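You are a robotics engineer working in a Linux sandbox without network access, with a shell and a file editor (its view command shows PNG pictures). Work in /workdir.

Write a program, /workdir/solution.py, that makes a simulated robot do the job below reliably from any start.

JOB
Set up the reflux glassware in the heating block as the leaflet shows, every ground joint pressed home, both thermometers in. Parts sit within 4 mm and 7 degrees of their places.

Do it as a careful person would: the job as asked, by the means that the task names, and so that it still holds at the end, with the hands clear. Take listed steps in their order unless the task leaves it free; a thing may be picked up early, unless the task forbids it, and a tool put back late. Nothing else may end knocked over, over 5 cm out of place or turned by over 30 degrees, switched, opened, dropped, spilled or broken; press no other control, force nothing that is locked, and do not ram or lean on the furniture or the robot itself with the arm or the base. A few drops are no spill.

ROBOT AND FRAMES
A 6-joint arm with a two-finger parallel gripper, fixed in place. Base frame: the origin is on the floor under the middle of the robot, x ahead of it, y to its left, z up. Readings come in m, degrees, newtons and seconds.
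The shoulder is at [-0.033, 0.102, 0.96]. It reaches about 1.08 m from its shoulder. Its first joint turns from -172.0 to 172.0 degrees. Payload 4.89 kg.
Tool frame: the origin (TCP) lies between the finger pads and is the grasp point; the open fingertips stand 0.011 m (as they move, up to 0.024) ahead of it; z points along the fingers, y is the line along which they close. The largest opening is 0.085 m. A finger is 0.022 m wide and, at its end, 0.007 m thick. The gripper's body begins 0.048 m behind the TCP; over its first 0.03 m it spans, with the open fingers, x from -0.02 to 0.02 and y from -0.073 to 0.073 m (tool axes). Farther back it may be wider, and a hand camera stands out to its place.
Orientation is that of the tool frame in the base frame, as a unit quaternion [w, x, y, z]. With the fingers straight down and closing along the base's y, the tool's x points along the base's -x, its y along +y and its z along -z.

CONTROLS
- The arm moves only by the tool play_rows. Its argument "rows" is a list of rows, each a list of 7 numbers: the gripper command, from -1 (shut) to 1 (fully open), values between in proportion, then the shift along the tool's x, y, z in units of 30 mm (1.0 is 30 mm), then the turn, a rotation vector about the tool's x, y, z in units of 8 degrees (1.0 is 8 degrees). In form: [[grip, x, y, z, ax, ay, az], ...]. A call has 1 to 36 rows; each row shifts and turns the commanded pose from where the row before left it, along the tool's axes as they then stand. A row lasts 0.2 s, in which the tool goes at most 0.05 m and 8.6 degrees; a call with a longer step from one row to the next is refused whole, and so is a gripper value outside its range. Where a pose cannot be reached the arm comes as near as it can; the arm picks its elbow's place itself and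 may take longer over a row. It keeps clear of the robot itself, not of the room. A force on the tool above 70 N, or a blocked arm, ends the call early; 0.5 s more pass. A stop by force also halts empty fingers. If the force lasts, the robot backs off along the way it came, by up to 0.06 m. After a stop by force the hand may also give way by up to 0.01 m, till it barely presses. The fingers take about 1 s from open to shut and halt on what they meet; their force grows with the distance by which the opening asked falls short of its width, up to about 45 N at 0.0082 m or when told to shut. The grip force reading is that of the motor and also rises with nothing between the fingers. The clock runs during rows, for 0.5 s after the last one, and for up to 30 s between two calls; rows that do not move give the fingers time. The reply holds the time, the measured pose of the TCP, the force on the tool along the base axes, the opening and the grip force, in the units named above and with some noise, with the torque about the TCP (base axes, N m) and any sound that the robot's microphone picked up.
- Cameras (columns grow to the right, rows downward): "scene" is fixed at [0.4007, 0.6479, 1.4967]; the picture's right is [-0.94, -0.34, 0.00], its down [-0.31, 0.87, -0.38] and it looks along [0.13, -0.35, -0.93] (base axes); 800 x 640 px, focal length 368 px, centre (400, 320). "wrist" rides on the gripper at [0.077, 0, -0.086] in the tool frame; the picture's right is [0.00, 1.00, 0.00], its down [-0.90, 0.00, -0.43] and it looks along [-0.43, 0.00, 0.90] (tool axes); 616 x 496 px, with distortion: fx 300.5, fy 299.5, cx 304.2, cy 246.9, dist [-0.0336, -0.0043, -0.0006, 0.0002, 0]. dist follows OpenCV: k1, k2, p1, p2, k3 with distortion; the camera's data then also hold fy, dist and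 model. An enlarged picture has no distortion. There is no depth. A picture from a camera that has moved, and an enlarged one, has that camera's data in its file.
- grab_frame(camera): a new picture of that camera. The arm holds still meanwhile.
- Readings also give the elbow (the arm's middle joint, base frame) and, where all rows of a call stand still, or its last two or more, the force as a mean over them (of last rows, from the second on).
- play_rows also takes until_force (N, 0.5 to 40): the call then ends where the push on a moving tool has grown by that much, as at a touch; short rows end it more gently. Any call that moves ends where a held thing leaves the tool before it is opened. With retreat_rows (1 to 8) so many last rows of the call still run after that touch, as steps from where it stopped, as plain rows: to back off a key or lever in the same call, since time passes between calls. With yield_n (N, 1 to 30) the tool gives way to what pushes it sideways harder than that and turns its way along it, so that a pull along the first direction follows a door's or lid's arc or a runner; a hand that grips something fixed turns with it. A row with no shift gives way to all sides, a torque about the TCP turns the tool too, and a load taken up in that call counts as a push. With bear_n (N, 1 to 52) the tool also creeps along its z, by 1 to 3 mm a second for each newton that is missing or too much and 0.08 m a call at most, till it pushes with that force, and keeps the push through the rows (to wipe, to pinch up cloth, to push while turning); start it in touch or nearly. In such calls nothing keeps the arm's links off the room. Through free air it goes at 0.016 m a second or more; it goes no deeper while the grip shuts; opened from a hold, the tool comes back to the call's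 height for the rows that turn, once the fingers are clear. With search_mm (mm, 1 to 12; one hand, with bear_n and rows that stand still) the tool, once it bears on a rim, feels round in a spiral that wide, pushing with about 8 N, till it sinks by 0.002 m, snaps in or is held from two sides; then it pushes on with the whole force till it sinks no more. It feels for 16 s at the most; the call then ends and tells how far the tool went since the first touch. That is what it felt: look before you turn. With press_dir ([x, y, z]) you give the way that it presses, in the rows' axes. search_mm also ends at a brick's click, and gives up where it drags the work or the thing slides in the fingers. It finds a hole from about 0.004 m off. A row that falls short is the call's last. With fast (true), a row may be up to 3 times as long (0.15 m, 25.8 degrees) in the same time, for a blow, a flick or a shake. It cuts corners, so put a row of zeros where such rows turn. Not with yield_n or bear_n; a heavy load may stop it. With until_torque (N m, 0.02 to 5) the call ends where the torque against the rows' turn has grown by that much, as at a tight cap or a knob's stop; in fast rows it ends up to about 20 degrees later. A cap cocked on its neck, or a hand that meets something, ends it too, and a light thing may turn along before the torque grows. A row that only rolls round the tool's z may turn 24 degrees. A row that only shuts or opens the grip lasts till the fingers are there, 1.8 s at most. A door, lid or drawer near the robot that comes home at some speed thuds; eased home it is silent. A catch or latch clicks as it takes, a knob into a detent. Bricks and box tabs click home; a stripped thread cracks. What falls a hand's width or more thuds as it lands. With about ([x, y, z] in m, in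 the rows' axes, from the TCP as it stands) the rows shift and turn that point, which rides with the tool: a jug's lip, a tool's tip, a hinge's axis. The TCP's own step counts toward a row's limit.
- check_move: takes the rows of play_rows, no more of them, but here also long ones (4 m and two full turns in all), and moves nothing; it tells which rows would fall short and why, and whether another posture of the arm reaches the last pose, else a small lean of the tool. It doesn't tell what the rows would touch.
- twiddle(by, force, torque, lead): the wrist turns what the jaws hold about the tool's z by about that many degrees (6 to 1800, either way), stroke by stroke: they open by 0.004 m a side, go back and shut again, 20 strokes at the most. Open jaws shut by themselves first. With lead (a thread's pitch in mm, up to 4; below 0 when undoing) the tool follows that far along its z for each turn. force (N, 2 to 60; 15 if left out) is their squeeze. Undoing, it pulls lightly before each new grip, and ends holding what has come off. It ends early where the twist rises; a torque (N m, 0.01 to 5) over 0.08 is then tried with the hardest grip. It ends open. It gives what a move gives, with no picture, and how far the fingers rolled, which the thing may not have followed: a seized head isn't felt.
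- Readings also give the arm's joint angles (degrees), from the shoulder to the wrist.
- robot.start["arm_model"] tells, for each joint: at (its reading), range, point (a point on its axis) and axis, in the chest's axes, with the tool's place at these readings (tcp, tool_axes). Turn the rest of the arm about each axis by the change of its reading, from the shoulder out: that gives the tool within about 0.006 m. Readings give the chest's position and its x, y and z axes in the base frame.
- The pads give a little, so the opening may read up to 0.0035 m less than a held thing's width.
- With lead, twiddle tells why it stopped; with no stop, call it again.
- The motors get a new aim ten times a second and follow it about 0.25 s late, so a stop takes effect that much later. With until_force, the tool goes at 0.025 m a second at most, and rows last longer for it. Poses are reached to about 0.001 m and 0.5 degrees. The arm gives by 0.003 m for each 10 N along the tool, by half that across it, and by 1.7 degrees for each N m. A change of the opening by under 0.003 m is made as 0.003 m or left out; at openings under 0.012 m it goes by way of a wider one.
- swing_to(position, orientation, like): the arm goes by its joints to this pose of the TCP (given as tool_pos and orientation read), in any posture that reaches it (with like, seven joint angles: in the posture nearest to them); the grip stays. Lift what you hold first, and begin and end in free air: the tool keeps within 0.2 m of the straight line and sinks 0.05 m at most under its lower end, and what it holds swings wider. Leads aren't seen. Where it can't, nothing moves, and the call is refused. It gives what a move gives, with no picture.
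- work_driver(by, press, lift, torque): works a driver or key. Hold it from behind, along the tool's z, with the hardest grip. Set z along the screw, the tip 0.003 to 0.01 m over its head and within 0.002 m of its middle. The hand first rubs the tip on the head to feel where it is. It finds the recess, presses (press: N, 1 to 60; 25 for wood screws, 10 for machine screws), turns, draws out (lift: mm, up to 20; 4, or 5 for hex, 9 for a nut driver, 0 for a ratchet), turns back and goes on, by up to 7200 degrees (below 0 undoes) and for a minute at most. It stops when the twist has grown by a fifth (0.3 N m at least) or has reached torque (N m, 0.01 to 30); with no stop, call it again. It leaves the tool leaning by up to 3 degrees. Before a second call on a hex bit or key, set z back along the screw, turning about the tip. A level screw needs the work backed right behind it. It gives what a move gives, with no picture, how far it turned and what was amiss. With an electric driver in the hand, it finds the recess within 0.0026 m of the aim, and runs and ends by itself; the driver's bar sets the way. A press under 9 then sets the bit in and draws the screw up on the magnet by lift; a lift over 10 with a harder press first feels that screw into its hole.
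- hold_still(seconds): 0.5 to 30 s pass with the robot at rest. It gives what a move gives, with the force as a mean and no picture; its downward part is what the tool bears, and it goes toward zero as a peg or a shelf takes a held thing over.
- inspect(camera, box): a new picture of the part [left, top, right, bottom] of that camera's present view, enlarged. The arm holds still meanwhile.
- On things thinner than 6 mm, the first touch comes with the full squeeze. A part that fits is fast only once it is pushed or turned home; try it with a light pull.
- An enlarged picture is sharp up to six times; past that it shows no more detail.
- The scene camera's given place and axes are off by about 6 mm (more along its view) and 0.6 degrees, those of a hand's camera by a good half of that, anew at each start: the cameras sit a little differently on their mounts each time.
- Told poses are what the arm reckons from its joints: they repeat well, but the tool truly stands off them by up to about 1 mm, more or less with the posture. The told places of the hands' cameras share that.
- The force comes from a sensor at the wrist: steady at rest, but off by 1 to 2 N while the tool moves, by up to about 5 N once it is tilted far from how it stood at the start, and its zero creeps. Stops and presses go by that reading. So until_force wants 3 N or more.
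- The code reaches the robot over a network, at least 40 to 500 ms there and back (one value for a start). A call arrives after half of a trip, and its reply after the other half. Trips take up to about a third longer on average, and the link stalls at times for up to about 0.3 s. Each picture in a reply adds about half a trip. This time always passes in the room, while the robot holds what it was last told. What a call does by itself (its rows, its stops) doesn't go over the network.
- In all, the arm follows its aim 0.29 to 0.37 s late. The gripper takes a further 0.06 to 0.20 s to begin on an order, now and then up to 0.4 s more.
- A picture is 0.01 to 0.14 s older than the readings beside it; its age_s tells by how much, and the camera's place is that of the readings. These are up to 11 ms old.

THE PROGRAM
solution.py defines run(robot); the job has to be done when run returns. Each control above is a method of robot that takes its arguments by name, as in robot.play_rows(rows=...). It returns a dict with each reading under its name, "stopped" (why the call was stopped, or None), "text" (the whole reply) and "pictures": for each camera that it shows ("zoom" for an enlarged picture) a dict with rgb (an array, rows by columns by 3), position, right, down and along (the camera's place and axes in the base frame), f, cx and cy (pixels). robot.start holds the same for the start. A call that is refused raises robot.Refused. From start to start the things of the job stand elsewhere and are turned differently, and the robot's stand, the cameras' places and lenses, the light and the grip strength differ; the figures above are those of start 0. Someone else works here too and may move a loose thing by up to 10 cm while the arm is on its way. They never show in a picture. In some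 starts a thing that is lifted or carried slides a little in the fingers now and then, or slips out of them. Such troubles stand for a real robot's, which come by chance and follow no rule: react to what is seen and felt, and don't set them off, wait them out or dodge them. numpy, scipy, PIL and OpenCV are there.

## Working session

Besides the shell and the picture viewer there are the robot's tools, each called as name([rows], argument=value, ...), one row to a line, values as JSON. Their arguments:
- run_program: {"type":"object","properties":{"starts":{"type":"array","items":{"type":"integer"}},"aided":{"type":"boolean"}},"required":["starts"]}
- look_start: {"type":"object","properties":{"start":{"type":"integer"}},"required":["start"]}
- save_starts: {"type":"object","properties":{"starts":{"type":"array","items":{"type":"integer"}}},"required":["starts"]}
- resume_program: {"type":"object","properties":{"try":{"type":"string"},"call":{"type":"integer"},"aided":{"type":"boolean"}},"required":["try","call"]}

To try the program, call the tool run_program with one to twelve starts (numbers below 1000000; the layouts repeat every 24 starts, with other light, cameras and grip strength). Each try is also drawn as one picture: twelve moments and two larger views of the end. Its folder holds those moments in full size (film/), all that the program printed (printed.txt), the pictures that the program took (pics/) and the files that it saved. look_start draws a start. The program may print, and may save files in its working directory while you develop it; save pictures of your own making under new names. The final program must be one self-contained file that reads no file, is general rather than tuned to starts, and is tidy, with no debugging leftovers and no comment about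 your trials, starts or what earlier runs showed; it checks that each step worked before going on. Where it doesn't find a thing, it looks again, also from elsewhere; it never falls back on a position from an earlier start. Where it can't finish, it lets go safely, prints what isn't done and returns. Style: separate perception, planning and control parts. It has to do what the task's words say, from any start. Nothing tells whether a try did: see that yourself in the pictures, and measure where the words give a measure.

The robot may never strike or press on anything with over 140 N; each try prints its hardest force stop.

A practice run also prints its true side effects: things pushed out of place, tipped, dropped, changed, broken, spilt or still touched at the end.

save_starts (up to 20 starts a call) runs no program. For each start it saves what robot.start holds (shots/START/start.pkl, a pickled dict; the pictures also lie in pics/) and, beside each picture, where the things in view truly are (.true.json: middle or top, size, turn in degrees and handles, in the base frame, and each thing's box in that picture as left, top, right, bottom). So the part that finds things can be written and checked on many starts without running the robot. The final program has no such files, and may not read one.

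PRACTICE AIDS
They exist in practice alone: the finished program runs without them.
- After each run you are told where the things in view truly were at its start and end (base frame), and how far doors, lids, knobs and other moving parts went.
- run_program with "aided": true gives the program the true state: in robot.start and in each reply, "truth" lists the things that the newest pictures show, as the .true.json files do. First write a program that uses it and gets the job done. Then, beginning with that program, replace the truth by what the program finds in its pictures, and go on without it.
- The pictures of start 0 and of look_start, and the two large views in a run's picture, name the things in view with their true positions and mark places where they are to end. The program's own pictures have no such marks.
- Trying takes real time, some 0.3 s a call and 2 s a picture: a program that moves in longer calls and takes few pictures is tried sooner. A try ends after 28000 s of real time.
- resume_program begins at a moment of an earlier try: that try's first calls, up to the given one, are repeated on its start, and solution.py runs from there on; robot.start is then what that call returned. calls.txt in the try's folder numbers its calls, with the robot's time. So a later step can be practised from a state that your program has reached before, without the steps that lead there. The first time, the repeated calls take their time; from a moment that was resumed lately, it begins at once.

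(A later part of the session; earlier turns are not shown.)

```bash
cd /workdir && cat src/e_plan.py
```

```text
# ======================================================================================
# Planning
# ======================================================================================

CAMERA = Pose(np.array([[0, 1, 0], [-0.9025, 0, -0.4305], [-0.4305, 0, 0.9025]]).T,
              np.array([0.0768, 0, -0.0862]))        # the hand camera in the tool frame
FULL_OPENING = 0.085
PAD_HALF_WIDTH, PAD_LENGTH = 11 * MM, 37.5 * MM


def fingertip(opening):
    """How far ahead of the TCP the fingers end; they swing on links."""
    return 24.5 * MM - 57 * MM * (1 - np.sqrt(1 - ((opening / 2 - 6 * MM) / (57 * MM)) ** 2))


def hand_balls(opening):
    """Balls (x, y, z, radius) in the tool frame that fill the hand."""
    y, tip, wide = opening / 2 / MM, fingertip(opening) / MM, opening / FULL_OPENING
    finger = [(x, y + 3.3, tip - back, 3.3) for x in (-8, 0, 8) for back in np.arange(3, 38, 5)]
    finger += [(0, y + 6.5, tip - back, 6.5) for back in (13, 21, 29, 37)]
    for t in np.linspace(0, 1, 6):
        for side in (-1, 1):
            finger.append((7 * side, y + 24 + t * (32 + 10 * wide - y), tip - 48 - t * (tip + 14 + 26 * wide), 7))
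            finger.append((11 * side, y + 7 + t * (6 - y), tip - 45 - t * (tip + 32), 7))
    finger += [(x, y + 15, tip - 45, 7) for x in (-5, 5)]
    balls = finger + [(x, -y, z, r) for x, y, z, r in finger]
    balls += [(0, y, z, 21) for y in (-21, 0, 21) for z in (-69, -88)]
    balls += [(28 * np.cos(w), 28 * np.sin(w), -113, 11) for w in np.arange(10) * np.pi / 5]
    balls += [(0, 0, z, 41) for z in range(-140, -280, -25)]
    balls += [(79, y, -98, 19) for y in (-6, 6)] + [(62, 0, -110, 12), (48, 0, -117, 12)]
    balls += [(-40, y, z, 16) for y in (-8, 8) for z in (-93, -113)]
    return np.array(balls) * MM


def part_balls(name):
    """Balls in a part's frame that fill it."""
    return np.array([(x, 0, z, r) for x, low, high, r in PARTS[name].bulk
                     for z in np.linspace(min(low + r, (low + high) / 2), max(high - r, (low + high) / 2),
                                          int((high - low) / 8) + 1)]) * MM


def placed(balls, pose):
    return np.c_[pose.to_world(balls[:, :3]), balls[:, 3]]


def tool_axes(heading, lean):
    """Fingers down, the camera toward the heading; a lean above 0 lifts the camera's side."""
    x = UP * np.sin(lean) + level(heading) * np.cos(lean)
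    z = level(heading) * np.sin(lean) - UP * np.cos(lean)
    return np.c_[x, np.cross(z, x), z]


class Arm:
    """Kinematics of the arm, with the elbow up and the wrist as at the start."""
    UPPER, FORE, OFFSET, WRIST, TOOL = 0.425, 0.392, 0.134, 0.1, 0.242
    LOW = np.array([-165, -85, 10, -58, 25, -171]) * DEG
    HIGH = np.array([165, 105, 158, 262, 155, 171]) * DEG

    def __init__(self, start):
        self.base = np.array(start['chest position']) + start['arm_model']['point'][0]

    def joints(self, pose, slack=0.0):
        """Joint angles for the pose of the tool, or None where it is out of reach."""
        x, y, z = pose.R.T
        wrist = pose.p - self.TOOL * z - self.base
        q1 = heading_of(wrist) - np.arcsin(min(1.0, self.OFFSET / np.hypot(*wrist[:2])))
        ahead, left = level(q1), level(q1 + np.pi / 2)
        link = unit(np.cross(z, left))
        out, up = (wrist - self.WRIST * link) @ ahead, wrist[2] - self.WRIST * link[2]
        cos = (out ** 2 + up ** 2 - self.UPPER ** 2 - self.FORE ** 2) / (2 * self.UPPER * self.FORE)
        if abs(cos) > 1:
            return None
        q3 = np.arccos(cos)
        q2 = np.arctan2(out, up) - np.arctan2(self.FORE * np.sin(q3), self.UPPER + self.FORE * cos)
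        q = np.array([q1, q2, q3, q2 + q3 + np.arctan2(link[2], link @ ahead), np.arccos(z @ left),
                      np.arctan2(y @ link, -x @ link)])
        return q if ((q > self.LOW - slack) & (q < self.HIGH + slack)).all() else None

    def chain(self, q):
        """The pose of the tool, and balls that fill the arm."""
        ahead, left = level(q[0]), level(q[0] + np.pi / 2)
        elbow = self.base + self.UPPER * (np.sin(q[1]) * ahead + np.cos(q[1]) * UP)
        wrist = elbow + self.FORE * (np.sin(q[1] + q[2]) * ahead + np.cos(q[1] + q[2]) * UP)
        pitch = q[3] - q[1] - q[2]
        link = np.cos(pitch) * ahead + np.sin(pitch) * UP
        z = np.cos(q[4]) * left + np.sin(q[4]) * np.cross(left, link)
        x = -np.cos(q[5]) * link - np.sin(q[5]) * np.cross(z, link)
        corner = wrist + self.OFFSET * left
        limbs = [(self.base + 0.138 * left, elbow + 0.138 * left, 0.065, 8), (elbow, wrist, 0.05, 12),
                 (wrist - 0.02 * left, corner, 0.046, 5), (corner - 0.02 * link, corner + self.WRIST * link, 0.046, 4)]
        balls = np.vstack([np.c_[np.linspace(a, b, n), np.full(n, r)] for a, b, r, n in limbs])
        return Pose(np.c_[x, np.cross(z, x), z], corner + self.WRIST * link + self.TOOL * z), balls

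    def strain(self, q):
        """0 in easy postures, growing to 1 at the end of a joint's range."""
        room = np.minimum(q - self.LOW, self.HIGH - q) / (np.array([20, 20, 35, 20, 25, 15]) * DEG)
        return float(np.clip(1 - room, 0, 1).max())


def box_distance(points, low, high):
    out = np.maximum(low - points, points - high)
    return np.linalg.norm(np.maximum(out, 0), axis=-1) + np.minimum(out.max(-1), 0)


def distance_to(name, pose, points):
    """Signed distance from the points to a thing."""
    v = pose.to_local(points)
    if name in PARTS:
        x, low, high, r = np.array(PARTS[name].bulk).T[:, :, None] * MM
        side = np.hypot(v[:, 0] - x, v[:, 1]) - r
        end = np.maximum(low - v[:, 2], v[:, 2] - high)
        return (np.hypot(np.maximum(side, 0), np.maximum(end, 0)) + np.minimum(np.maximum(side, end), 0)).min(0)
    if name == 'leaflet':
        width, depth, height = LEAFLET
        face = (np.abs(v[:, 1]) * height + v[:, 2] * depth - depth * height) / np.hypot(depth, height)
        return np.maximum(np.maximum(np.abs(v[:, 0]) - width, face), v[:, 2] - height) - 4 * MM
    return np.min([box_distance(v, np.array(low) * MM, np.array(high) * MM) for low, high in FURNITURE[name]], 0)


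@dataclass
class Bench:
    """What is known of the bench and the things on it."""
    frame: Pose                                    # the middle of its front edge, with x ahead
    things: dict = field(default_factory=dict)     # name: pose
    mounted: list = field(default_factory=list)    # the parts that are in place

    @property
    def height(self):
        return self.frame.p[2]

    def distance(self, points, without=()):
        """Distance from each point to the nearest thing, or to the wall at the bench's right end."""
        found = [self.frame.to_local(points)[:, 1] + BENCH_WIDTH / 2]
        found += [distance_to(name, pose, points) for name, pose in self.things.items() if name not in without]
        return np.min(found, 0)

    def gap(self, balls, without=()):
        return float((self.distance(balls[:, :3], without) - balls[:, 3]).min())

    def headroom(self, balls):
        return float((balls[:, 2] - balls[:, 3]).min() - self.height)

    def seat(self, name):
        """The pose of a part that is in place."""
        part = PARTS[name]
        carrier = self.things[part.carrier]
        origin = carrier.to_world(np.array(part.mouth) * MM) - carrier.axis * part.depth * MM
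        ahead = self.things['block'].R[:, 0]
        y = unit(np.cross(carrier.axis, ahead))
        return Pose(np.c_[np.cross(y, carrier.axis), y, carrier.axis], origin)


def lift_off(name, pose):
    """The straight lift that takes a part clear of where it rests."""
    return 0.062 * pose.axis if racked(name, pose) else 0.04 * UP


def next_aim(missed, sideways):
    """Where to try next for a mouth that was not at the missed offsets; it may be farther off sideways."""
    span = np.arange(-6, 6.1, 0.25) * MM
    offsets = np.stack(np.meshgrid(span, span, indexing='ij'), -1)
    spread = ((offsets ** 2).sum(2) - 0.5 * (offsets @ sideways) ** 2) / (0.8 * MM) ** 2
    odds = (1 + spread / 3) ** -2.5
    for offset in missed:
        odds *= 1.02 - np.exp(-(np.linalg.norm(offsets - offset, axis=2) / (1.1 * MM)) ** 6)
    caught = cv2.GaussianBlur(odds, (0, 0), 2.5)
    return offsets[np.unravel_index(caught.argmax(), caught.shape)]


@dataclass(frozen=True)
class Grasp:
    tool: Pose         # where the tool is when it grips
    part: Pose         # the part in the tool frame
    width: float
    opening: float     # of the fingers on the way in and out
    entry: np.ndarray  # from the grip to where the way in begins
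    cost: float


class Planner:
    """Chooses paths, views, grasps and places that the arm reaches without touching anything."""

    def __init__(self, arm, bench):
        self.arm, self.bench = arm, bench

    def body(self, q, balls):
        pose, limbs = self.arm.chain(q)
        return np.vstack([placed(balls, pose), limbs])

    def room(self, poses, balls, without=(), slack=0.0):
        """The least gap of hand and arm to the things over these poses; -1 if one is out of reach."""
        joints = [self.arm.joints(pose, slack) for pose in poses]
        if any(q is None for q in joints):
            return -1.0
        body = np.vstack([self.body(q, balls) for q in joints])
        return min(self.bench.gap(body, without), self.bench.headroom(body[body[:, 3] > 0.04]) - 0.01)

    # ---- paths

    def route(self, start, goal, balls):
        """Poses of the tool from start to goal, over the top of whatever stands between them."""
        slack = 5 * DEG
        ends = [self.arm.joints(pose, slack) for pose in (start, goal)]
        if any(q is None for q in ends):
            return None
        bodies = [self.body(q, balls) for q in ends]
        at_ends = [min(self.bench.gap(body), self.bench.headroom(body)) for body in bodies]
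        lifts = ((0, 0), (0.04, 0), (0.09, 0), (0.07, 0.05), (0.15, 0.02), (0.15, 0.1), (0.24, 0.06), (0.24, 0.16),
                 (0.34, 0.14), (0.34, 0.28), (0.45, 0.3))

        def line(a, b):
            steps = int(np.abs(b - a).max() / (1.5 * DEG)) + 1
            return list(np.linspace(a, b, steps + 1))

        def clear(joints, needed):
            """needed(i): the gap that the i-th posture has to keep."""
            for i in sorted(range(0, len(joints), 2), key=lambda i: (i * 7) % 16):
                body = self.body(joints[i], balls)
                if min(self.bench.gap(body), self.bench.headroom(body)) < needed(i):
                    return False
            return True

        for margin in (0.03, 0.012):
            ways = []
            for pose, q, gap in zip((start, goal), ends, at_ends):
                inward = -level(heading_of(pose.p - self.arm.base))
                raised = [(up + back, self.arm.joints(pose.shifted(UP * up + inward * back), slack)) for up, back in lifts]
                least = min(margin, 0.6 * gap - MM if gap > 0 else gap - MM)
                ways.append([(cost, line(q, top)) for cost, top in raised
                             if top is not None and clear(line(q, top), lambda i: least)])
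            pairs = sorted(((a + b, out, back) for a, out in ways[0] for b, back in ways[1]), key=lambda pair: pair[0])
            for cost, out, back in pairs:
                across = line(out[-1], back[-1])
                near = cost == 0 and np.linalg.norm(start.p - goal.p) < 0.03 and len(across) < 12
                needed = min(margin, 0.6 * min(at_ends)) if near else margin
                if clear(across, lambda i: needed):
                    return [self.arm.chain(q)[0] for q in out + across + back[::-1]][:-1] + [goal]
        return None

    def way_out(self, tool, opening):
        """Where the open hand can go straight from a part that it has let go."""
        balls = hand_balls(opening)
        ways = [0.05 * unit(UP * share - tool.axis * (1 - share)) for share in (0, 0.25, 0.5, 0.75, 1)]

        def merit(way):
            gaps = [self.room([tool.shifted(way * t)], balls, slack=5 * DEG) for t in (0.15, 0.3, 0.5, 0.75, 1)]
            return min(min(gaps), 3 * MM) + 0.1 * gaps[-1]
        return tool.shifted(max(ways, key=merit))

    # ---- views

    def viewpoint(self, now, point, distance, slant, balls, avoid=(), subject=(), heading=None):
        """A pose from which the hand camera sees the point at about that slant from the vertical.

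        avoid: earlier lines of sight, from which this one should differ.
        """
        here = self.arm.joints(now, 10 * DEG)
        options = []
        for way in np.arange(0, 360, 15) * DEG if heading is None else heading + np.arange(-60, 61, 15) * DEG:
            for lean in np.arange(-45, 51, 5) * DEG:
                axes = tool_axes(way, lean)
                sight = axes @ turn([0, 10 * DEG, 0]) @ CAMERA.axis
                for far in (distance, distance + 0.06, distance + 0.14):
                    pose = Pose(axes, point - far * sight - axes @ CAMERA.p)
                    q = self.arm.joints(pose)
                    if q is None:
                        continue
                    cost = abs(angle_between(sight, -UP) - slant) / (10 * DEG) + (far - distance) / 0.05
                    cost += self.arm.strain(q) + (0 if here is None else 0.4 * np.abs(q - here).max())
                    cost += sum(max(0.0, 1 - angle_between(sight, old) / (50 * DEG)) * 6 for old in avoid)
                    cost += 0 if heading is None else 4 * abs(way - heading)
                    options.append((cost, q, pose))
        options.sort(key=lambda option: option[0])
        best = None
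        for cost, q, pose in options:
            if best is not None and cost > best[0]:
                break
            body = self.body(q, balls)
            if min(self.bench.gap(body), self.bench.headroom(body)) < 0.03:
                continue
            eye = pose.to_world(CAMERA.p)
            ray = point + np.linspace(0.02, 0.2, 19)[:, None] * unit(eye - point)
            cost += 4 * max(0.0, 1 - self.bench.distance(ray, (*subject, 'unseen furniture', 'unseen parts')).min() / 0.02)
            if best is None or cost < best[0]:
                best = cost, pose
        return None if best is None else best[1]

    # ---- grasps

    def grip_pose(self, name, pose, hold, axes):
        """The tool with these axes, placed so that the pads lie along that stretch of the part."""
        x, low, high, width = np.array(hold) * MM
        tip = fingertip(width)
        middle = pose.to_world([x, 0, (low + high) / 2])
        corners = np.array([(sx * PAD_HALF_WIDTH, sy * (width / 2 + 12 * MM), tip) for sx in (-1, 1) for sy in (-1, 1)])
        line = np.linspace(-0.04, 0.04, 161)
        tool = Pose(axes, middle - axes[:, 2] * (tip - 13 * MM))
        for _ in range(3):
            lack = self.bench.height + 1.8 * MM - tool.to_world(corners)[:, 2].min()
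            tool = tool.shifted(UP * max(lack, 0.0))
            v = tool.to_local(middle + line[:, None] * pose.axis)
            on_pad = (np.abs(v[:, 0]) < PAD_HALF_WIDTH) & (v[:, 2] < tip) & (v[:, 2] > tip - PAD_LENGTH)
            if on_pad.sum() < 16:
                return None
            slide = -line[on_pad].mean()
            if x == 0 and hold == PARTS[name].holds[0]:
                slide = max(slide, PARTS[name].floor * MM - pose.to_local(tool.to_world(corners))[:, 2].min())
            tool = tool.shifted(slide * pose.axis)
        return tool

    def grasps(self, name, pose, any_hold=False):
        """Grasps that can be made on the part as it lies or stands, with the cost of each."""
        standing = abs(pose.axis[2]) > 0.7
        frames = []
        if standing:
            headings = np.arange(0, 360, 15) * DEG
            if name == 'head':
                headings = heading_of(pose.R[:, 0]) + np.array([0, 180, 20, -20, 160, 200]) * DEG
            straighten = turn(np.cross(UP, pose.axis * np.sign(pose.axis[2])))
            frames = [(straighten @ tool_axes(way, lean * DEG), abs(lean) / 15)
                      for way in headings for lean in (0, -12, 12, -25, 25, 45, 60)]
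        else:
            for way in (0, np.pi):
                for lean in (-20, -10, 0, 10, 20, 30, 37, 45, 52, 60):
                    for roll in (0, -10, 10, -20, 20):
                        axes = turn(pose.axis * roll * DEG) @ tool_axes(heading_of(pose.axis) + way, lean * DEG)
                        frames.append((axes, abs(roll) / 7))
        found = []
        for rank, hold in enumerate(PARTS[name].holds if any_hold else PARTS[name].holds[:1]):
            width = hold[3] * MM
            for axes, cost in frames:
                tool = self.grip_pose(name, pose, hold, axes)
                q = None if tool is None else self.arm.joints(tool)
                if q is None or self.arm.joints(tool.shifted(lift_off(name, pose))) is None:
                    continue
                best = None
                for spare in (14 * MM, 7 * MM):
                    balls = hand_balls(width + spare)
                    for entry in (0.035 * UP, -0.04 * axes[:, 2]):
                        way = [tool.shifted(entry * t) for t in (0, 0.3, 0.6, 1)]
                        gap = self.room(way, balls, (name,))
                        if gap < 1.5 * MM:
                            continue
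                        body = np.vstack([placed(balls, step) for step in way])
                        own = (distance_to(name, pose, body[:, :3]) - body[:, 3]).min()
                        palm = self.bench.headroom(placed(balls[balls[:, 3] > 10 * MM], tool))
                        if own < 1.5 * MM or palm < 8 * MM:
                            continue
                        tight = 3 * max(0.0, 1 - gap / (12 * MM)) ** 2 + 2 * max(0.0, 1 - own / (6 * MM))
                        if best is None or tight < best[0]:
                            best = tight, width + spare, entry
                    if best is not None and best[0] < 0.5:
                        break
                if best is not None:
                    found.append(Grasp(tool, tool.inverse() @ pose, width, best[1], best[2],
                                       cost + best[0] + self.arm.strain(q) + 1.5 * rank))
        return sorted(found, key=lambda grasp: grasp.cost)

    # ---- places

    def mounting(self, name, held, opening, headings=np.arange(0, 360, 10) * DEG):
        """The best turn about its axis at which the held part can be put in: (cost, part's pose) or None."""
        part, seat = PARTS[name], self.bench.seat(name)
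        balls = hand_balls(opening)
        rise = part.depth * MM + 0.02
        best = None
        for heading in headings:
            pose = seat.turned(seat.axis * heading, seat.p)
            tool = pose @ held.inverse()
            q = self.arm.joints(tool)
            if q is None:
                continue
            cost = 1.5 * self.arm.strain(q)
            if name == 'head':
                cost += 0.5 * abs(wrap(heading))
                if distance_to('head', pose, self.bench.things['dial'].to_world(part_balls('dial')[:, :3])).min() < 0.025:
                    continue
            if best is not None and cost > best[0]:
                continue
            way = [tool.shifted(UP * rise * t) for t in (0, 0.3, 0.6, 1)]
            gap = self.room(way, balls, (name, part.carrier))
            body = placed(balls, tool)
            if gap < 3 * MM or self.bench.headroom(body) < 8 * MM:
                continue
            if (distance_to(part.carrier, self.bench.things[part.carrier], body[:, :3]) - body[:, 3]).min() < MM:
                continue
            cost += 3 * max(0.0, 1 - gap / 0.02) ** 2
            if best is None or cost < best[0]:
                best = cost, pose
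        return best

    def grasp_to_mount(self, name, pose):
        """The best grasp from which the part can be put straight into its place, or None."""
        best = None
        for grasp in self.grasps(name, pose):
            lean = angle_between(grasp.part.axis, [0, 0, -1])
            cost = grasp.cost + max(0.0, lean - 38 * DEG) / (15 * DEG)
            if lean > 95 * DEG or (best is not None and cost > best[0]):
                continue
            place = self.mounting(name, grasp.part, grasp.width + 10 * MM)
            if place is not None and (best is None or cost + place[0] < best[0]):
                best = cost + place[0], grasp
        return best

    def pressing(self, name):
        """The tool with its shut fingertips on the top of a mounted part, or None."""
        top = self.bench.things[name].to_world(UP * PARTS[name].top)
        options = []
        for heading, lean in product(np.arange(0, 360, 20) * DEG, (0, 10 * DEG, -10 * DEG)):
            axes = tool_axes(heading, lean)
            tool = Pose(axes, top - axes[:, 2] * fingertip(0))
            gap = self.room([tool.shifted(UP * rise) for rise in (-0.004, 0.02)], hand_balls(0), (name,))
            if gap > 3 * MM:
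                options.append((self.arm.strain(self.arm.joints(tool)) + 10 * abs(lean) - min(gap, 0.02) / 0.01, tool))
        return min(options, key=lambda option: option[0])[1] if options else None

    def turning(self, name, angle):
        """A grasp on a mounted part and the path that turns the glassware by as much of the angle as it can."""
        vial = self.bench.things['vial']
        riders = [other for other in self.bench.mounted if other != 'dial']
        grasps = self.grasps(name, self.bench.things[name])
        for share, grasp in product((1, 0.5, 0.25), grasps):
            path = [grasp.tool.turned(vial.axis * angle * t, vial.p) for t in np.linspace(0, share, 13)[1:]]
            if self.room(path, hand_balls(grasp.opening), riders) > 4 * MM:
                return grasp, path
        return None

    def free_places(self, name):
        """Poses in which a part can rest on free stretches of the bench, the handiest first."""
        spots = grid(self.bench.frame, np.arange(0.08, 0.42, 0.02), np.arange(-0.48, 0.49, 0.02))
        room = self.bench.distance(spots + UP * 0.02, (name,))
        cost = 5 * np.maximum(0, 1 - room / 0.13) + np.abs(np.linalg.norm((spots - self.arm.base)[:, :2], axis=1) - 0.72) / 0.1
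        cost[room < PARTS[name].length / 2 + 0.015] = np.inf
        for _ in range(5):
            if cost.min() == np.inf:
                return
            spot = spots[cost.argmin()]
            cost[np.linalg.norm(spots - spot, axis=1) < 0.08] = np.inf
            for angle, rest in product((0, 35, -35, 70, -70, 105, -105), PARTS[name].rests):
                if rest[0] < 180:
                    yield resting(name, rest, heading_of(self.arm.base - spot) + angle * DEG).shifted(spot)

    def laying(self, name, held, opening, place):
        """The tool's pose that rests the held part in that place, or None."""
        balls = hand_balls(opening)
        rolls = [0.0] if name == 'head' else np.arange(0, 360, 15) * DEG
        tools = [place @ upright([0, 0, 0], roll) @ held.inverse() for roll in rolls]
        for tool in sorted(tools, key=lambda tool: tool.axis[2])[:6]:
            body = placed(balls, tool)
            if self.bench.headroom(body) > 0.5 * MM and self.bench.headroom(body[body[:, 3] > 10 * MM]) > 8 * MM \
                    and self.room([tool, tool.shifted(UP * 0.04)], balls, (name,)) > 6 * MM:
                return tool
        return None

    def relaying(self, name, pose, limit):
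        """A grasp and a new place for a part, from which mounting it costs under the limit; or None."""
        grasps = self.grasps(name, pose, any_hold=True)
        for place in self.free_places(name):
            grasp = next((grasp for grasp in grasps[:40] if self.laying(name, grasp.part, grasp.opening, place)), None)
            if grasp is not None and (self.grasp_to_mount(name, place) or [np.inf])[0] < limit:
                return grasp, place
        return None
```

```bash
cd /workdir && cat src/f_control.py
```

```text
# ======================================================================================
# Control
# ======================================================================================

class Hand:
    """Moves the tool, works the fingers and takes the pictures."""

    def __init__(self, robot):
        self.robot = robot
        self.command = 1.0
        self.mount = Pose(np.eye(3), np.zeros(3))     # the camera's true place in its told frame
        self.offsets = []                             # from the tool's readings to the camera's
        self.offset = np.zeros(3)
        self.sounds = ''
        self.read(robot.start)
        self.aim = self.pose                          # the commanded pose, from which rows count
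        self.agree_with(robot.start['pictures']['wrist'])

    def read(self, reply):
        w, x, y, z = reply['orientation']
        self.pose = Pose(Rotation.from_quat([x, y, z, w]).as_matrix(), reply['tool_pos'] + self.offset)
        self.opening = float(reply['gripper_width'])
        self.force = np.array(reply.get('mean force', reply['ft_force']), float)
        self.stopped = reply['stopped']
        self.sounds += str(reply.get('heard') or '')

    def agree_with(self, picture):
        """Keeps the tool's readings in the frame in which the hand camera's places are told."""
        self.offsets.append(picture['position'] - self.pose.to_world(CAMERA.p) + self.offset)
        change = np.median(self.offsets, 0) - self.offset
        self.offset, self.pose, self.aim = self.offset + change, self.pose.shifted(change), self.aim.shifted(change)

    def play(self, poses, **options):
        """One call with a row to each pose."""
        rows = []
        for last, pose in zip([self.aim] + poses, poses):
            step = last.inverse() @ pose
            rows.append([self.command, *(step.p / 0.03), *(turn_vector(step.R) / (8 * DEG))])
        begun = self.aim
        self.read(self.robot.play_rows(rows=[[float(value) for value in row] for row in rows], **options))
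        self.aim = poses[-1]
        miss = self.pose.p - self.aim.p
        twist = turn_vector(self.pose.R @ self.aim.R.T)
        way = self.aim.p - begun.p
        if self.stopped and 'until_force' in options and np.linalg.norm(twist) < 2 * DEG and way.any():
            self.aim = self.aim.shifted(unit(way) * (miss @ unit(way)))
        elif self.stopped or 'bear_n' in options or 'yield_n' in options or np.linalg.norm(miss) > 4 * MM:
            self.aim = self.pose
        elif np.linalg.norm(way) > 0.02 and not options:
            self.aim = Pose(turn(0.4 * twist) @ self.aim.R, self.aim.p + 0.4 * miss)

    def follow(self, path, pace=0.04, **options):
        """Goes along the poses, starting and ending gently, at most that far a row. False if stopped."""
        path = [self.aim] + list(path)
        turns = [turn_vector(b.R @ a.R.T) for a, b in zip(path, path[1:])]
        effort = [max(np.linalg.norm(b.p - a.p) / pace, np.linalg.norm(w) / (180 * DEG * pace), 1e-6)
                  for a, b, w in zip(path, path[1:], turns)]
        marks = np.r_[0, np.cumsum(effort)]
        count = int(marks[-1]) + 3
        speed = np.minimum(1, np.minimum(np.arange(1, count + 1), np.arange(count, 0, -1)) / 2)
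        poses = []
        for mark in np.cumsum(speed) / speed.sum() * marks[-1]:
            i = min(np.searchsorted(marks, mark) - 1, len(effort) - 1)
            t = (mark - marks[i]) / effort[i]
            poses.append(Pose(turn(t * turns[i]) @ path[i].R, path[i].p + t * (path[i + 1].p - path[i].p)))
        poses.append(poses[-1])
        for first in range(0, len(poses), 36):
            self.play(poses[first:first + 36], **options)
            if self.stopped:
                return False
        return True

    def still(self, rows=2, **options):
        self.play([self.aim] * rows, **options)

    def open_to(self, opening):
        self.command = float(np.clip(2 * opening / FULL_OPENING - 1, -1, 1))
        self.still(1)

    def picture(self, point, radius):
        """An enlarged view of what lies within that radius of the point."""
        camera = self.pose @ CAMERA @ self.mount
        v = camera.to_local(point)
        lens = self.robot.start['pictures']['wrist']
        size = np.array(lens['rgb'].shape[1::-1])
        half = np.clip(lens['f'] * radius / v[2], 42, size[1] / 2 - 1) * size / size[1]
        middle = np.clip([lens['cx'], lens['cy']] + lens['f'] * v[:2] / v[2], half, size - half)
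        box = [int(value) for value in (*(middle - half), *(middle + half))]
        picture = self.robot.inspect(camera='wrist', box=box)['pictures']['zoom']
        self.agree_with(picture)
        return View(picture, self.mount, placed(hand_balls(self.opening), (CAMERA @ self.mount).inverse()))
```

```bash
cd /workdir && cat src/g_job.py
```

```text
class Setback(Exception):
    """A step did not work out."""


@dataclass
class Load:
    """The part in the fingers."""
    name: str
    pose: Pose         # in the tool frame
    width: float


class Mover:
    """Carries out guarded motions, and knows what the hand holds."""

    def __init__(self, hand, planner):
        self.hand, self.planner, self.bench = hand, planner, planner.bench
        self.load = None
        self.lost = {}         # name: where a part left the fingers

    def balls(self):
        balls = hand_balls(min(self.hand.opening + 2 * MM, FULL_OPENING))
        if self.load is None:
            return balls
        return np.vstack([balls, placed(part_balls(self.load.name), self.load.pose)])

    def check_load(self):
        if self.load is not None and (self.hand.stopped or self.hand.opening < self.load.width - 3 * MM):
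            self.hand.still(4)
            if self.hand.opening < 0.5 * self.load.width:
                name, pose = self.load.name, self.hand.pose @ self.load.pose
                self.lost[name], self.load = pose.to_world(PARTS[name].middle), None
                raise Setback('it slipped out of the fingers')

    def move(self, path, pace=0.04, **options):
        """False if a touch ended the motion."""
        free = self.hand.follow(path, pace, **options)
        self.check_load()
        return free

    def go(self, goal):
        """Takes the tool through free air to that pose."""
        path = self.planner.route(self.hand.aim, goal, self.balls())
        if path is None:
            raise Setback('there is no free way for the arm')
        if not self.move(path):
            raise Setback('the arm was stopped on its way')

    def settle(self, goal, point):
        """Comes down to the goal so that this point of the tool is true. All joints move, lest one stick."""
        hand, aim = self.hand, goal
        outward = level(heading_of(goal.p) + 45 * DEG)
        for _ in range(4):
            hand.play([aim.shifted(UP * 0.012 + outward * 0.005)] * 2 + [aim.shifted(UP * 0.008)] * 2 + [aim] * 2)
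            self.check_load()
            miss = (goal.to_world(point) - hand.pose.to_world(point)) * [1, 1, 0]
            if np.linalg.norm(miss) < 0.45 * MM:
                break
            aim = aim.shifted(0.6 * miss)

    def close_on(self, grasp):
        """From the start of the way in, goes round the part and grips it."""
        hand, start = self.hand, self.hand.aim
        if not self.move([start.shifted(grasp.tool.p - hand.pose.p)], 0.01, until_force=5) \
                and np.linalg.norm(hand.pose.p - grasp.tool.p) > 3 * MM:
            self.move([start], 0.02)
            raise Setback('the fingers met something on their way in')
        tool = hand.pose
        hand.open_to(0)
        if abs(hand.opening - grasp.width + 0.5 * MM) > 2.5 * MM:
            hand.open_to(grasp.opening)
            self.move([start], 0.02)
            raise Setback('the fingers did not close on it squarely')
        return tool

    def lift(self, name, grasp):
        """Grips a loose part and lifts it clear."""
        pose = self.bench.things[name]
        held = self.close_on(grasp).inverse() @ pose
        pinch = held.to_world([0, 0, -held.p @ held.axis]) if name != 'head' else np.zeros(3)
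        held = held.turned(np.cross(held.axis, held.axis * [1, 0, 1]), pinch).shifted(-pinch * [0, 1, 0])
        self.load = Load(name, held, grasp.width)
        del self.bench.things[name]
        if not self.move([self.hand.aim.shifted(lift_off(name, pose))], 0.01, until_force=12):
            raise Setback('it caught on something as it was lifted')

    def let_go(self, opening):
        """Opens the fingers and draws the hand back."""
        self.load = None
        self.hand.open_to(opening)
        self.move([self.planner.way_out(self.hand.aim, opening)], 0.015)

    def lay(self, places):
        """Rests the held part in the first of these places that can be reached."""
        name, opening = self.load.name, self.load.width + 10 * MM
        tool = next(filter(None, (self.planner.laying(name, self.load.pose, opening, place) for place in places)), None)
        if tool is None:
            raise Setback('there is no free place to lay it')
        self.go(tool.shifted(UP * 0.035))
        self.move([tool.shifted(UP * 0.012)], 0.015, until_force=4)
        self.move([tool.shifted(-UP * 0.006)], 0.002, until_force=3)
        self.bench.things[name] = self.hand.pose @ self.load.pose
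        self.let_go(opening)

    def push(self, way, force, travel):
        """Pushes that way till the force is reached or the travel is used up. True if a joint snapped home."""
        self.hand.sounds = ''
        self.move([self.hand.aim.shifted(way * travel)], 0.002, until_force=force)
        return 'snap' in self.hand.sounds

    def press_from_above(self, name):
        """Presses on the top of a mounted part with the shut fingers. False if it took no force."""
        tool = self.planner.pressing(name)
        if tool is None:
            raise Setback('its top is out of reach')
        self.hand.open_to(0)
        self.go(tool.shifted(UP * 0.025))
        touched = not self.move([tool.shifted(-UP * 0.005)], 0.004, until_force=4)
        if touched:
            self.push(-UP, 25, 0.016)
        self.move([tool.shifted(UP * 0.03)], 0.015)
        return touched


# ======================================================================================
# The job
# ======================================================================================

class Scout:
    """Takes the camera round and keeps what is known of the bench up to date."""

    def __init__(self, mover):
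        self.mover, self.hand, self.planner, self.bench = mover, mover.hand, mover.planner, mover.bench
        self.surveys = 0

    def look(self, point, radius, distance, slant, unlike=(), subject=(), heading=None):
        """A view of the point, from another side than the earlier views."""
        empty = self.mover.load is None
        pose = self.planner.viewpoint(self.hand.aim, point, distance, slant * DEG,
                                      hand_balls(FULL_OPENING) if empty else self.mover.balls(),
                                      [point - view.camera.p for view in unlike], subject, heading)
        if pose is None:
            raise Setback('the camera cannot be brought there')
        self.mover.go(pose)
        if empty and self.hand.command < 1:
            self.hand.open_to(FULL_OPENING)
        return self.hand.picture(point, radius)

    @contextmanager
    def wary_of(self, name):
        """Meanwhile the arm keeps above the room that things not yet found may take up."""
        self.bench.things[name] = self.bench.frame
        try:
            yield
        finally:
            del self.bench.things[name]

    def overview(self):
        """Views of the whole bench from high above, from other places each time."""
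        shift = 0.03 * np.array([np.sin(2.1 * self.surveys), np.sin(1.3 * self.surveys), 0])
        slant = 10 + 12 * (self.surveys % 3)
        self.surveys += 1
        tiles = [(0.11, y, 0) for y in (0.45, 0.15, -0.15, -0.45)] + [(0.37, y, 0) for y in (-0.45, -0.15, 0.15, 0.45)]
        with self.wary_of('unseen furniture'):
            return [self.look(self.bench.frame.to_world(tile + shift), 0.17, 0.44, slant) for tile in tiles]

    def cells(self, step, margin):
        """Points on the bench top, as far as the arm reaches."""
        half = BENCH_WIDTH / 2 - margin
        return grid(self.bench.frame, np.arange(margin, 0.52, step), np.arange(-half, half, step))

    def survey(self):
        """Finds the furniture and the parts, and how the camera sits on the hand."""
        bench = self.bench
        for _ in range(3):
            views = self.overview()
            furniture = find_all_furniture(views, bench.frame)
            if len(furniture) == 4:
                break
        if 'block' not in furniture:
            raise Setback('the heating block was not found')
        bench.things.update(furniture)
        bench.frame = find_bench(views, bench.frame, furniture)
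        self.note_racked(views)
        with self.wary_of('unseen parts'):
            self.calibrate()
        for view in views:
            view.camera = view.told @ self.hand.mount
        for name in set(furniture) - {'block'}:
            pose = upright([*furniture[name].p[:2], bench.height], heading_of(furniture[name].R[:, 0]))
            bench.things[name] = fit_level(views, SHAPES[name], pose, (5, 3, 2, 1.5))
        self.note_racked(views)
        leads = self.search([name for name in PARTS if name not in bench.things], views)
        bench.things.update({name: pose for name, (_, pose) in assign(leads, 0.035).items()})

    def note_racked(self, views):
        for name, (rack, _) in RACKS.items():
            if rack in self.bench.things:
                self.bench.things[name] = find_in_rack(views, name, self.bench.things[rack])[1]

    def search(self, names, views):
        """Looks closer wherever the views show something unknown. Gives likely poses for each of these parts."""
        known = dict(self.bench.things)
        spots = unknown_spots(views, self.cells(0.009, 0.025), known)
        with self.wary_of('unseen parts'):
            close = [self.look(point, 0.105, 0.28, 8) for point in sorted(spots, key=heading_of)]
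        leads = {name: find_on_bench(close, name, self.cells(0.003, 0.005), known) for name in names if close}
        return {name: found for name, found in leads.items() if found}

    def calibrate(self):
        block = self.bench.things['block']
        top, views = block.to_world(UP * 0.03), []
        for turned, distance, slant in ((180, 0.24, 40), (120, 0.3, 5), (60, 0.24, 35), (0, 0.24, 15), (-60, 0.3, 40), (-120, 0.24, 20)):
            views.append(self.look(top, 0.085, distance, slant, subject=('block',), heading=heading_of(block.p) + turned * DEG))
        mount, block = calibrate(views, SHAPES['block'], block)
        if min(support([view], SHAPES['block'], block) for view in views) < 0.4:
            raise Setback('the views of the heating block do not agree')
        self.hand.mount, self.bench.things['block'] = mount, block
        self.bench.frame = self.bench.frame.shifted(UP * (block.p[2] - self.bench.height))

    def others(self, name):
        return {other: pose for other, pose in self.bench.things.items() if other != name}

    def examine(self, name, point):
        """The exact pose of a loose part whose middle is near the point; None if it is not there."""
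        part, height = PARTS[name], self.bench.height
        radius = part.length / 2 + 0.02
        views = [self.look(point, radius + 0.02, 0.22, 15, subject=(name,))]
        found = find_on_bench(views, name, patch_of_cells(point, height, 0.024, 0.002), self.others(name), by_colour=False)
        if not found or found[0][0] < 0.6:
            return None
        self.bench.things[name] = found[0][1]
        views.append(self.look(found[0][1].to_world(part.middle), radius, 0.2, 45, views, (name,)))
        score, pose = max((refine(views, name, option, height) for rival, option in found if rival > 0.8 * found[0][0]),
                          key=lambda entry: entry[0])
        return pose if score > 0.62 else None

    def examine_rack(self, name):
        """The exact pose of a part that stands in its rack; None if it is not there."""
        part, pose, views = PARTS[name], self.bench.things[name], []
        point = pose.to_world(UP * 0.62 * part.length)
        for _ in range(2):
            views.append(self.look(point, 0.55 * part.length, 0.25, 55, views, (name,)))
        rack, height = RACKS[name]
        foot = upright([*pose.p[:2], self.bench.height])
        _, pose = scan(views, in_rack(name), [upright(UP * height)], patch_of_cells(foot.p, foot.p[2], 0.012, 0.002), MM, 3 * MM)[0]
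        score, pose = refine(views, name, pose, self.bench.height)
        return pose if score > 0.62 else None

    def sightings(self, name):
        """Looks for a part in ever wider circles; gives its pose or None after each look."""
        part, bench = PARTS[name], self.bench
        pose, last = bench.things.get(name), self.mover.lost.pop(name, None)
        if pose is not None:
            last = pose.to_world(part.middle)
            yield self.examine_rack(name) if racked(name, pose) else self.examine(name, last)
        for wide in range(last is None, 4):
            bench.things.pop(name, None)
            views = self.overview() if wide else [self.look(np.r_[last[:2], bench.height], 0.17, 0.42, 10)]
            for score, lead in self.search([name], views).get(name, []):
                if score > 0.45:
                    yield self.examine(name, lead.to_world(part.middle))

    def locate(self, name):
        pose = next(filter(None, self.sightings(name)), None)
        if pose is None:
            self.bench.things.pop(name, None)
            raise Setback('it was not found')
        self.bench.things[name] = pose

    def still_there(self, name):
        """From where the hand is, checks that a loose part has not been moved."""
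        part, pose = PARTS[name], self.bench.things[name]
        view = self.hand.picture(pose.to_world(part.middle), part.length / 2 + 0.02)
        shape = in_rack(name) if racked(name, pose) else SHAPES[name]
        fitted = fit([view], shape, pose, [2 * MM, 2 * MM, 0, 0, 0, 2 * DEG], pivot=part.middle, reaches=(1.5, 1, 0.7, 0.5))
        moved = np.linalg.norm(fitted.to_world(part.grip) - pose.to_world(part.grip))
        return support([view], shape, fitted) > 0.45 * part.clear and moved < 2 * MM

    def check_assembly(self, name=None):
        """Measures the block and what stands in it, from two sides. Gives close views of the named part."""
        bench = self.bench
        block = bench.things['block']
        top = max([bench.things[other].to_world(UP * PARTS[other].length)[2] for other in bench.mounted] + [block.p[2] + 0.04])
        tall = top - block.p[2]
        point, views, close = block.p + UP * tall / 2, [], []
        for _ in range(2):
            views.append(self.look(point, max(0.085, 0.62 * tall), max(0.25, 1.1 * tall), 55, views, ('block', *bench.mounted)))
            if name is not None:
                part = PARTS[name]
                close.append(self.hand.picture(bench.things[name].to_world(UP * (part.depth * MM + part.length) / 2),
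                                               (part.length - part.depth * MM) / 2 + 0.03))
        self.place_block(fit_level(views, SHAPES['block'], block, (4, 2.5, 1.5, 1, 0.7)))
        if support(views, SHAPES['block'], bench.things['block']) < 0.4:
            raise Setback('the heating block has moved')
        if 'vial' in bench.mounted:
            self.place_stack(find_stack(views + close, bench.mounted, bench.things['vial']))
        return close

    def place_block(self, block):
        motion = block @ self.bench.things['block'].inverse()
        for name in ('block', *self.bench.mounted):
            self.bench.things[name] = motion @ self.bench.things[name]

    def place_stack(self, vial):
        self.bench.things.update({name: vial @ pose for name, pose in stack_of(self.bench.mounted).items()})

    def regard_load(self, touch):
        """Corrects the pose of the held part by what the camera shows of it."""
        load, hand = self.mover.load, self.hand
        part, pose = PARTS[load.name], hand.pose @ load.pose
        views = [hand.picture(pose.to_world(part.middle * [1, 1, 0.9]), 0.6 * part.length + 0.01),
                 hand.picture(pose.p, 0.03)]
        score, load.pose = find_in_hand(views, load.name, views[0].told @ CAMERA.inverse(), load.pose, touch)
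        return score


class Job:
    ATTEMPTS = 5
    HOVER = 0.018          # of a part's end over the mouth that it is to enter

    def __init__(self, robot):
        self.hand = Hand(robot)
        self.bench = Bench(upright(UP * BENCH_HEIGHT + 0.55 * level(BENCH_HEADING), BENCH_HEADING))
        self.planner = Planner(Arm(robot.start), self.bench)
        self.mover = Mover(self.hand, self.planner)
        self.scout = Scout(self.mover)

    def take(self, name):
        """Gets the part into the hand in a way in which it can be mounted."""
        for _ in range(3):
            self.scout.locate(name)
            pose = self.bench.things[name]
            cost, grasp = self.planner.grasp_to_mount(name, pose) or (np.inf, None)
            detour = self.planner.relaying(name, pose, min(cost - 2, 6)) if cost > 4.5 else None
            if detour is None and grasp is None:
                raise Setback('it cannot be gripped as it lies')
            self.pick(name, grasp if detour is None else detour[0])
            if detour is None:
                return
            self.mover.lay([detour[1]])
        raise Setback('it does not stay as it is laid')

    def pick(self, name, grasp):
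        self.hand.open_to(grasp.opening)
        self.mover.go(grasp.tool.shifted(grasp.entry))
        if not self.scout.still_there(name):
            raise Setback('it has been moved')
        self.mover.lift(name, grasp)

    def insert(self, name):
        """Lowers the held part into its seat. Gives the seat."""
        mover, hand, load = self.mover, self.hand, self.mover.load
        depth = PARTS[name].depth * MM
        place = self.planner.mounting(name, load.pose, load.width + 10 * MM)
        if place is None:
            raise Setback('its place is out of reach')
        seat = place[1]

        def tool_at(rise):
            return seat.shifted(seat.axis * rise) @ load.pose.inverse()
        mover.go(tool_at(depth + self.HOVER))
        touch, missed = None, []
        for _ in range(9):
            self.scout.regard_load(touch)
            offsets = [((tool @ load.pose).p - seat.p - seat.axis * depth)[:2] for tool in missed]
            offset = next_aim(offsets, np.cross(UP, hand.pose.R[:, 1])[:2])
            above = tool_at(depth + 0.005).shifted([*offset, 0])
            mover.move([above.shifted(UP * 0.012)], 0.01)
            mover.settle(above, load.pose.p)
            begun = hand.aim
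            free = mover.move([begun.shifted(-seat.axis * 0.012)], 0.0015, until_force=4) and \
                mover.move([begun.shifted(-seat.axis * (depth + 0.015))], 0.003, until_force=4)
            short = ((hand.pose @ load.pose).p - seat.p) @ seat.axis
            if not free and short < depth - 0.008:
                return seat
            normal = seat.axis @ hand.pose.R
            touch = normal, hand.pose.to_local(seat.p + seat.axis * depth) @ normal
            missed.append(hand.pose)
            mover.move([begun.shifted(seat.axis * 0.012)], 0.01)
        raise Setback('it does not go into its place')

    def mount(self, name):
        part, bench, mover = PARTS[name], self.bench, self.mover
        self.take(name)
        seat = self.insert(name)
        home = not part.ground or mover.push(-seat.axis, 17, 0.011)
        bench.things[name] = seat
        bench.mounted.append(name)
        if name == 'head':
            self.scout.place_stack(Pose(seat.R, bench.things['vial'].p))
        mover.let_go(mover.load.width + 10 * MM)
        views = self.scout.check_assembly(name)
        score, proud, _ = find_in_seat(views, name, bench.things[name])
        if score < 0.4 or proud > 3.5 * MM:
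            raise Setback('it is not in its place')
        if not home:
            mover.press_from_above(name)
            self.scout.check_assembly()
        self.align()

    def align(self):
        """Turns the glassware in the block till the side neck points to the spare holes."""
        bench = self.bench
        for _ in range(5):
            if 'head' not in bench.mounted:
                return
            angle = wrap(heading_of(bench.things['block'].R[:, 0]) - heading_of(bench.things['head'].R[:, 0]))
            if abs(angle) < 2.5 * DEG:
                return
            handles = [name for name in reversed(bench.mounted) if PARTS[name].ground]
            plan = next(filter(None, (self.planner.turning(name, angle) for name in handles)), None)
            if plan is None:
                break
            grasp, path = plan
            self.hand.open_to(grasp.opening)
            self.mover.go(grasp.tool.shifted(grasp.entry))
            self.mover.close_on(grasp)
            self.mover.move(path, 0.01)
            self.scout.place_stack(path[-1] @ grasp.tool.inverse() @ bench.things['vial'])
            self.mover.let_go(grasp.opening)
            self.scout.check_assembly()
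        raise Setback('the side neck does not point to the spare holes')

    def run(self):
        self.scout.survey()
        for name in PARTS:
            for attempt in range(self.ATTEMPTS):
                try:
                    self.mount(name)
                    break
                except Setback as setback:
                    print(f'{PARTS[name].title}: {setback}')
                    if name in self.bench.mounted or attempt == self.ATTEMPTS - 1:
                        raise
                    if self.mover.load is not None:
                        self.mover.lay(self.planner.free_places(name))


def run(robot):
    job = Job(robot)
    try:
        job.run()
    except (Setback, robot.Refused) as trouble:
        print('Not done:', trouble)
```

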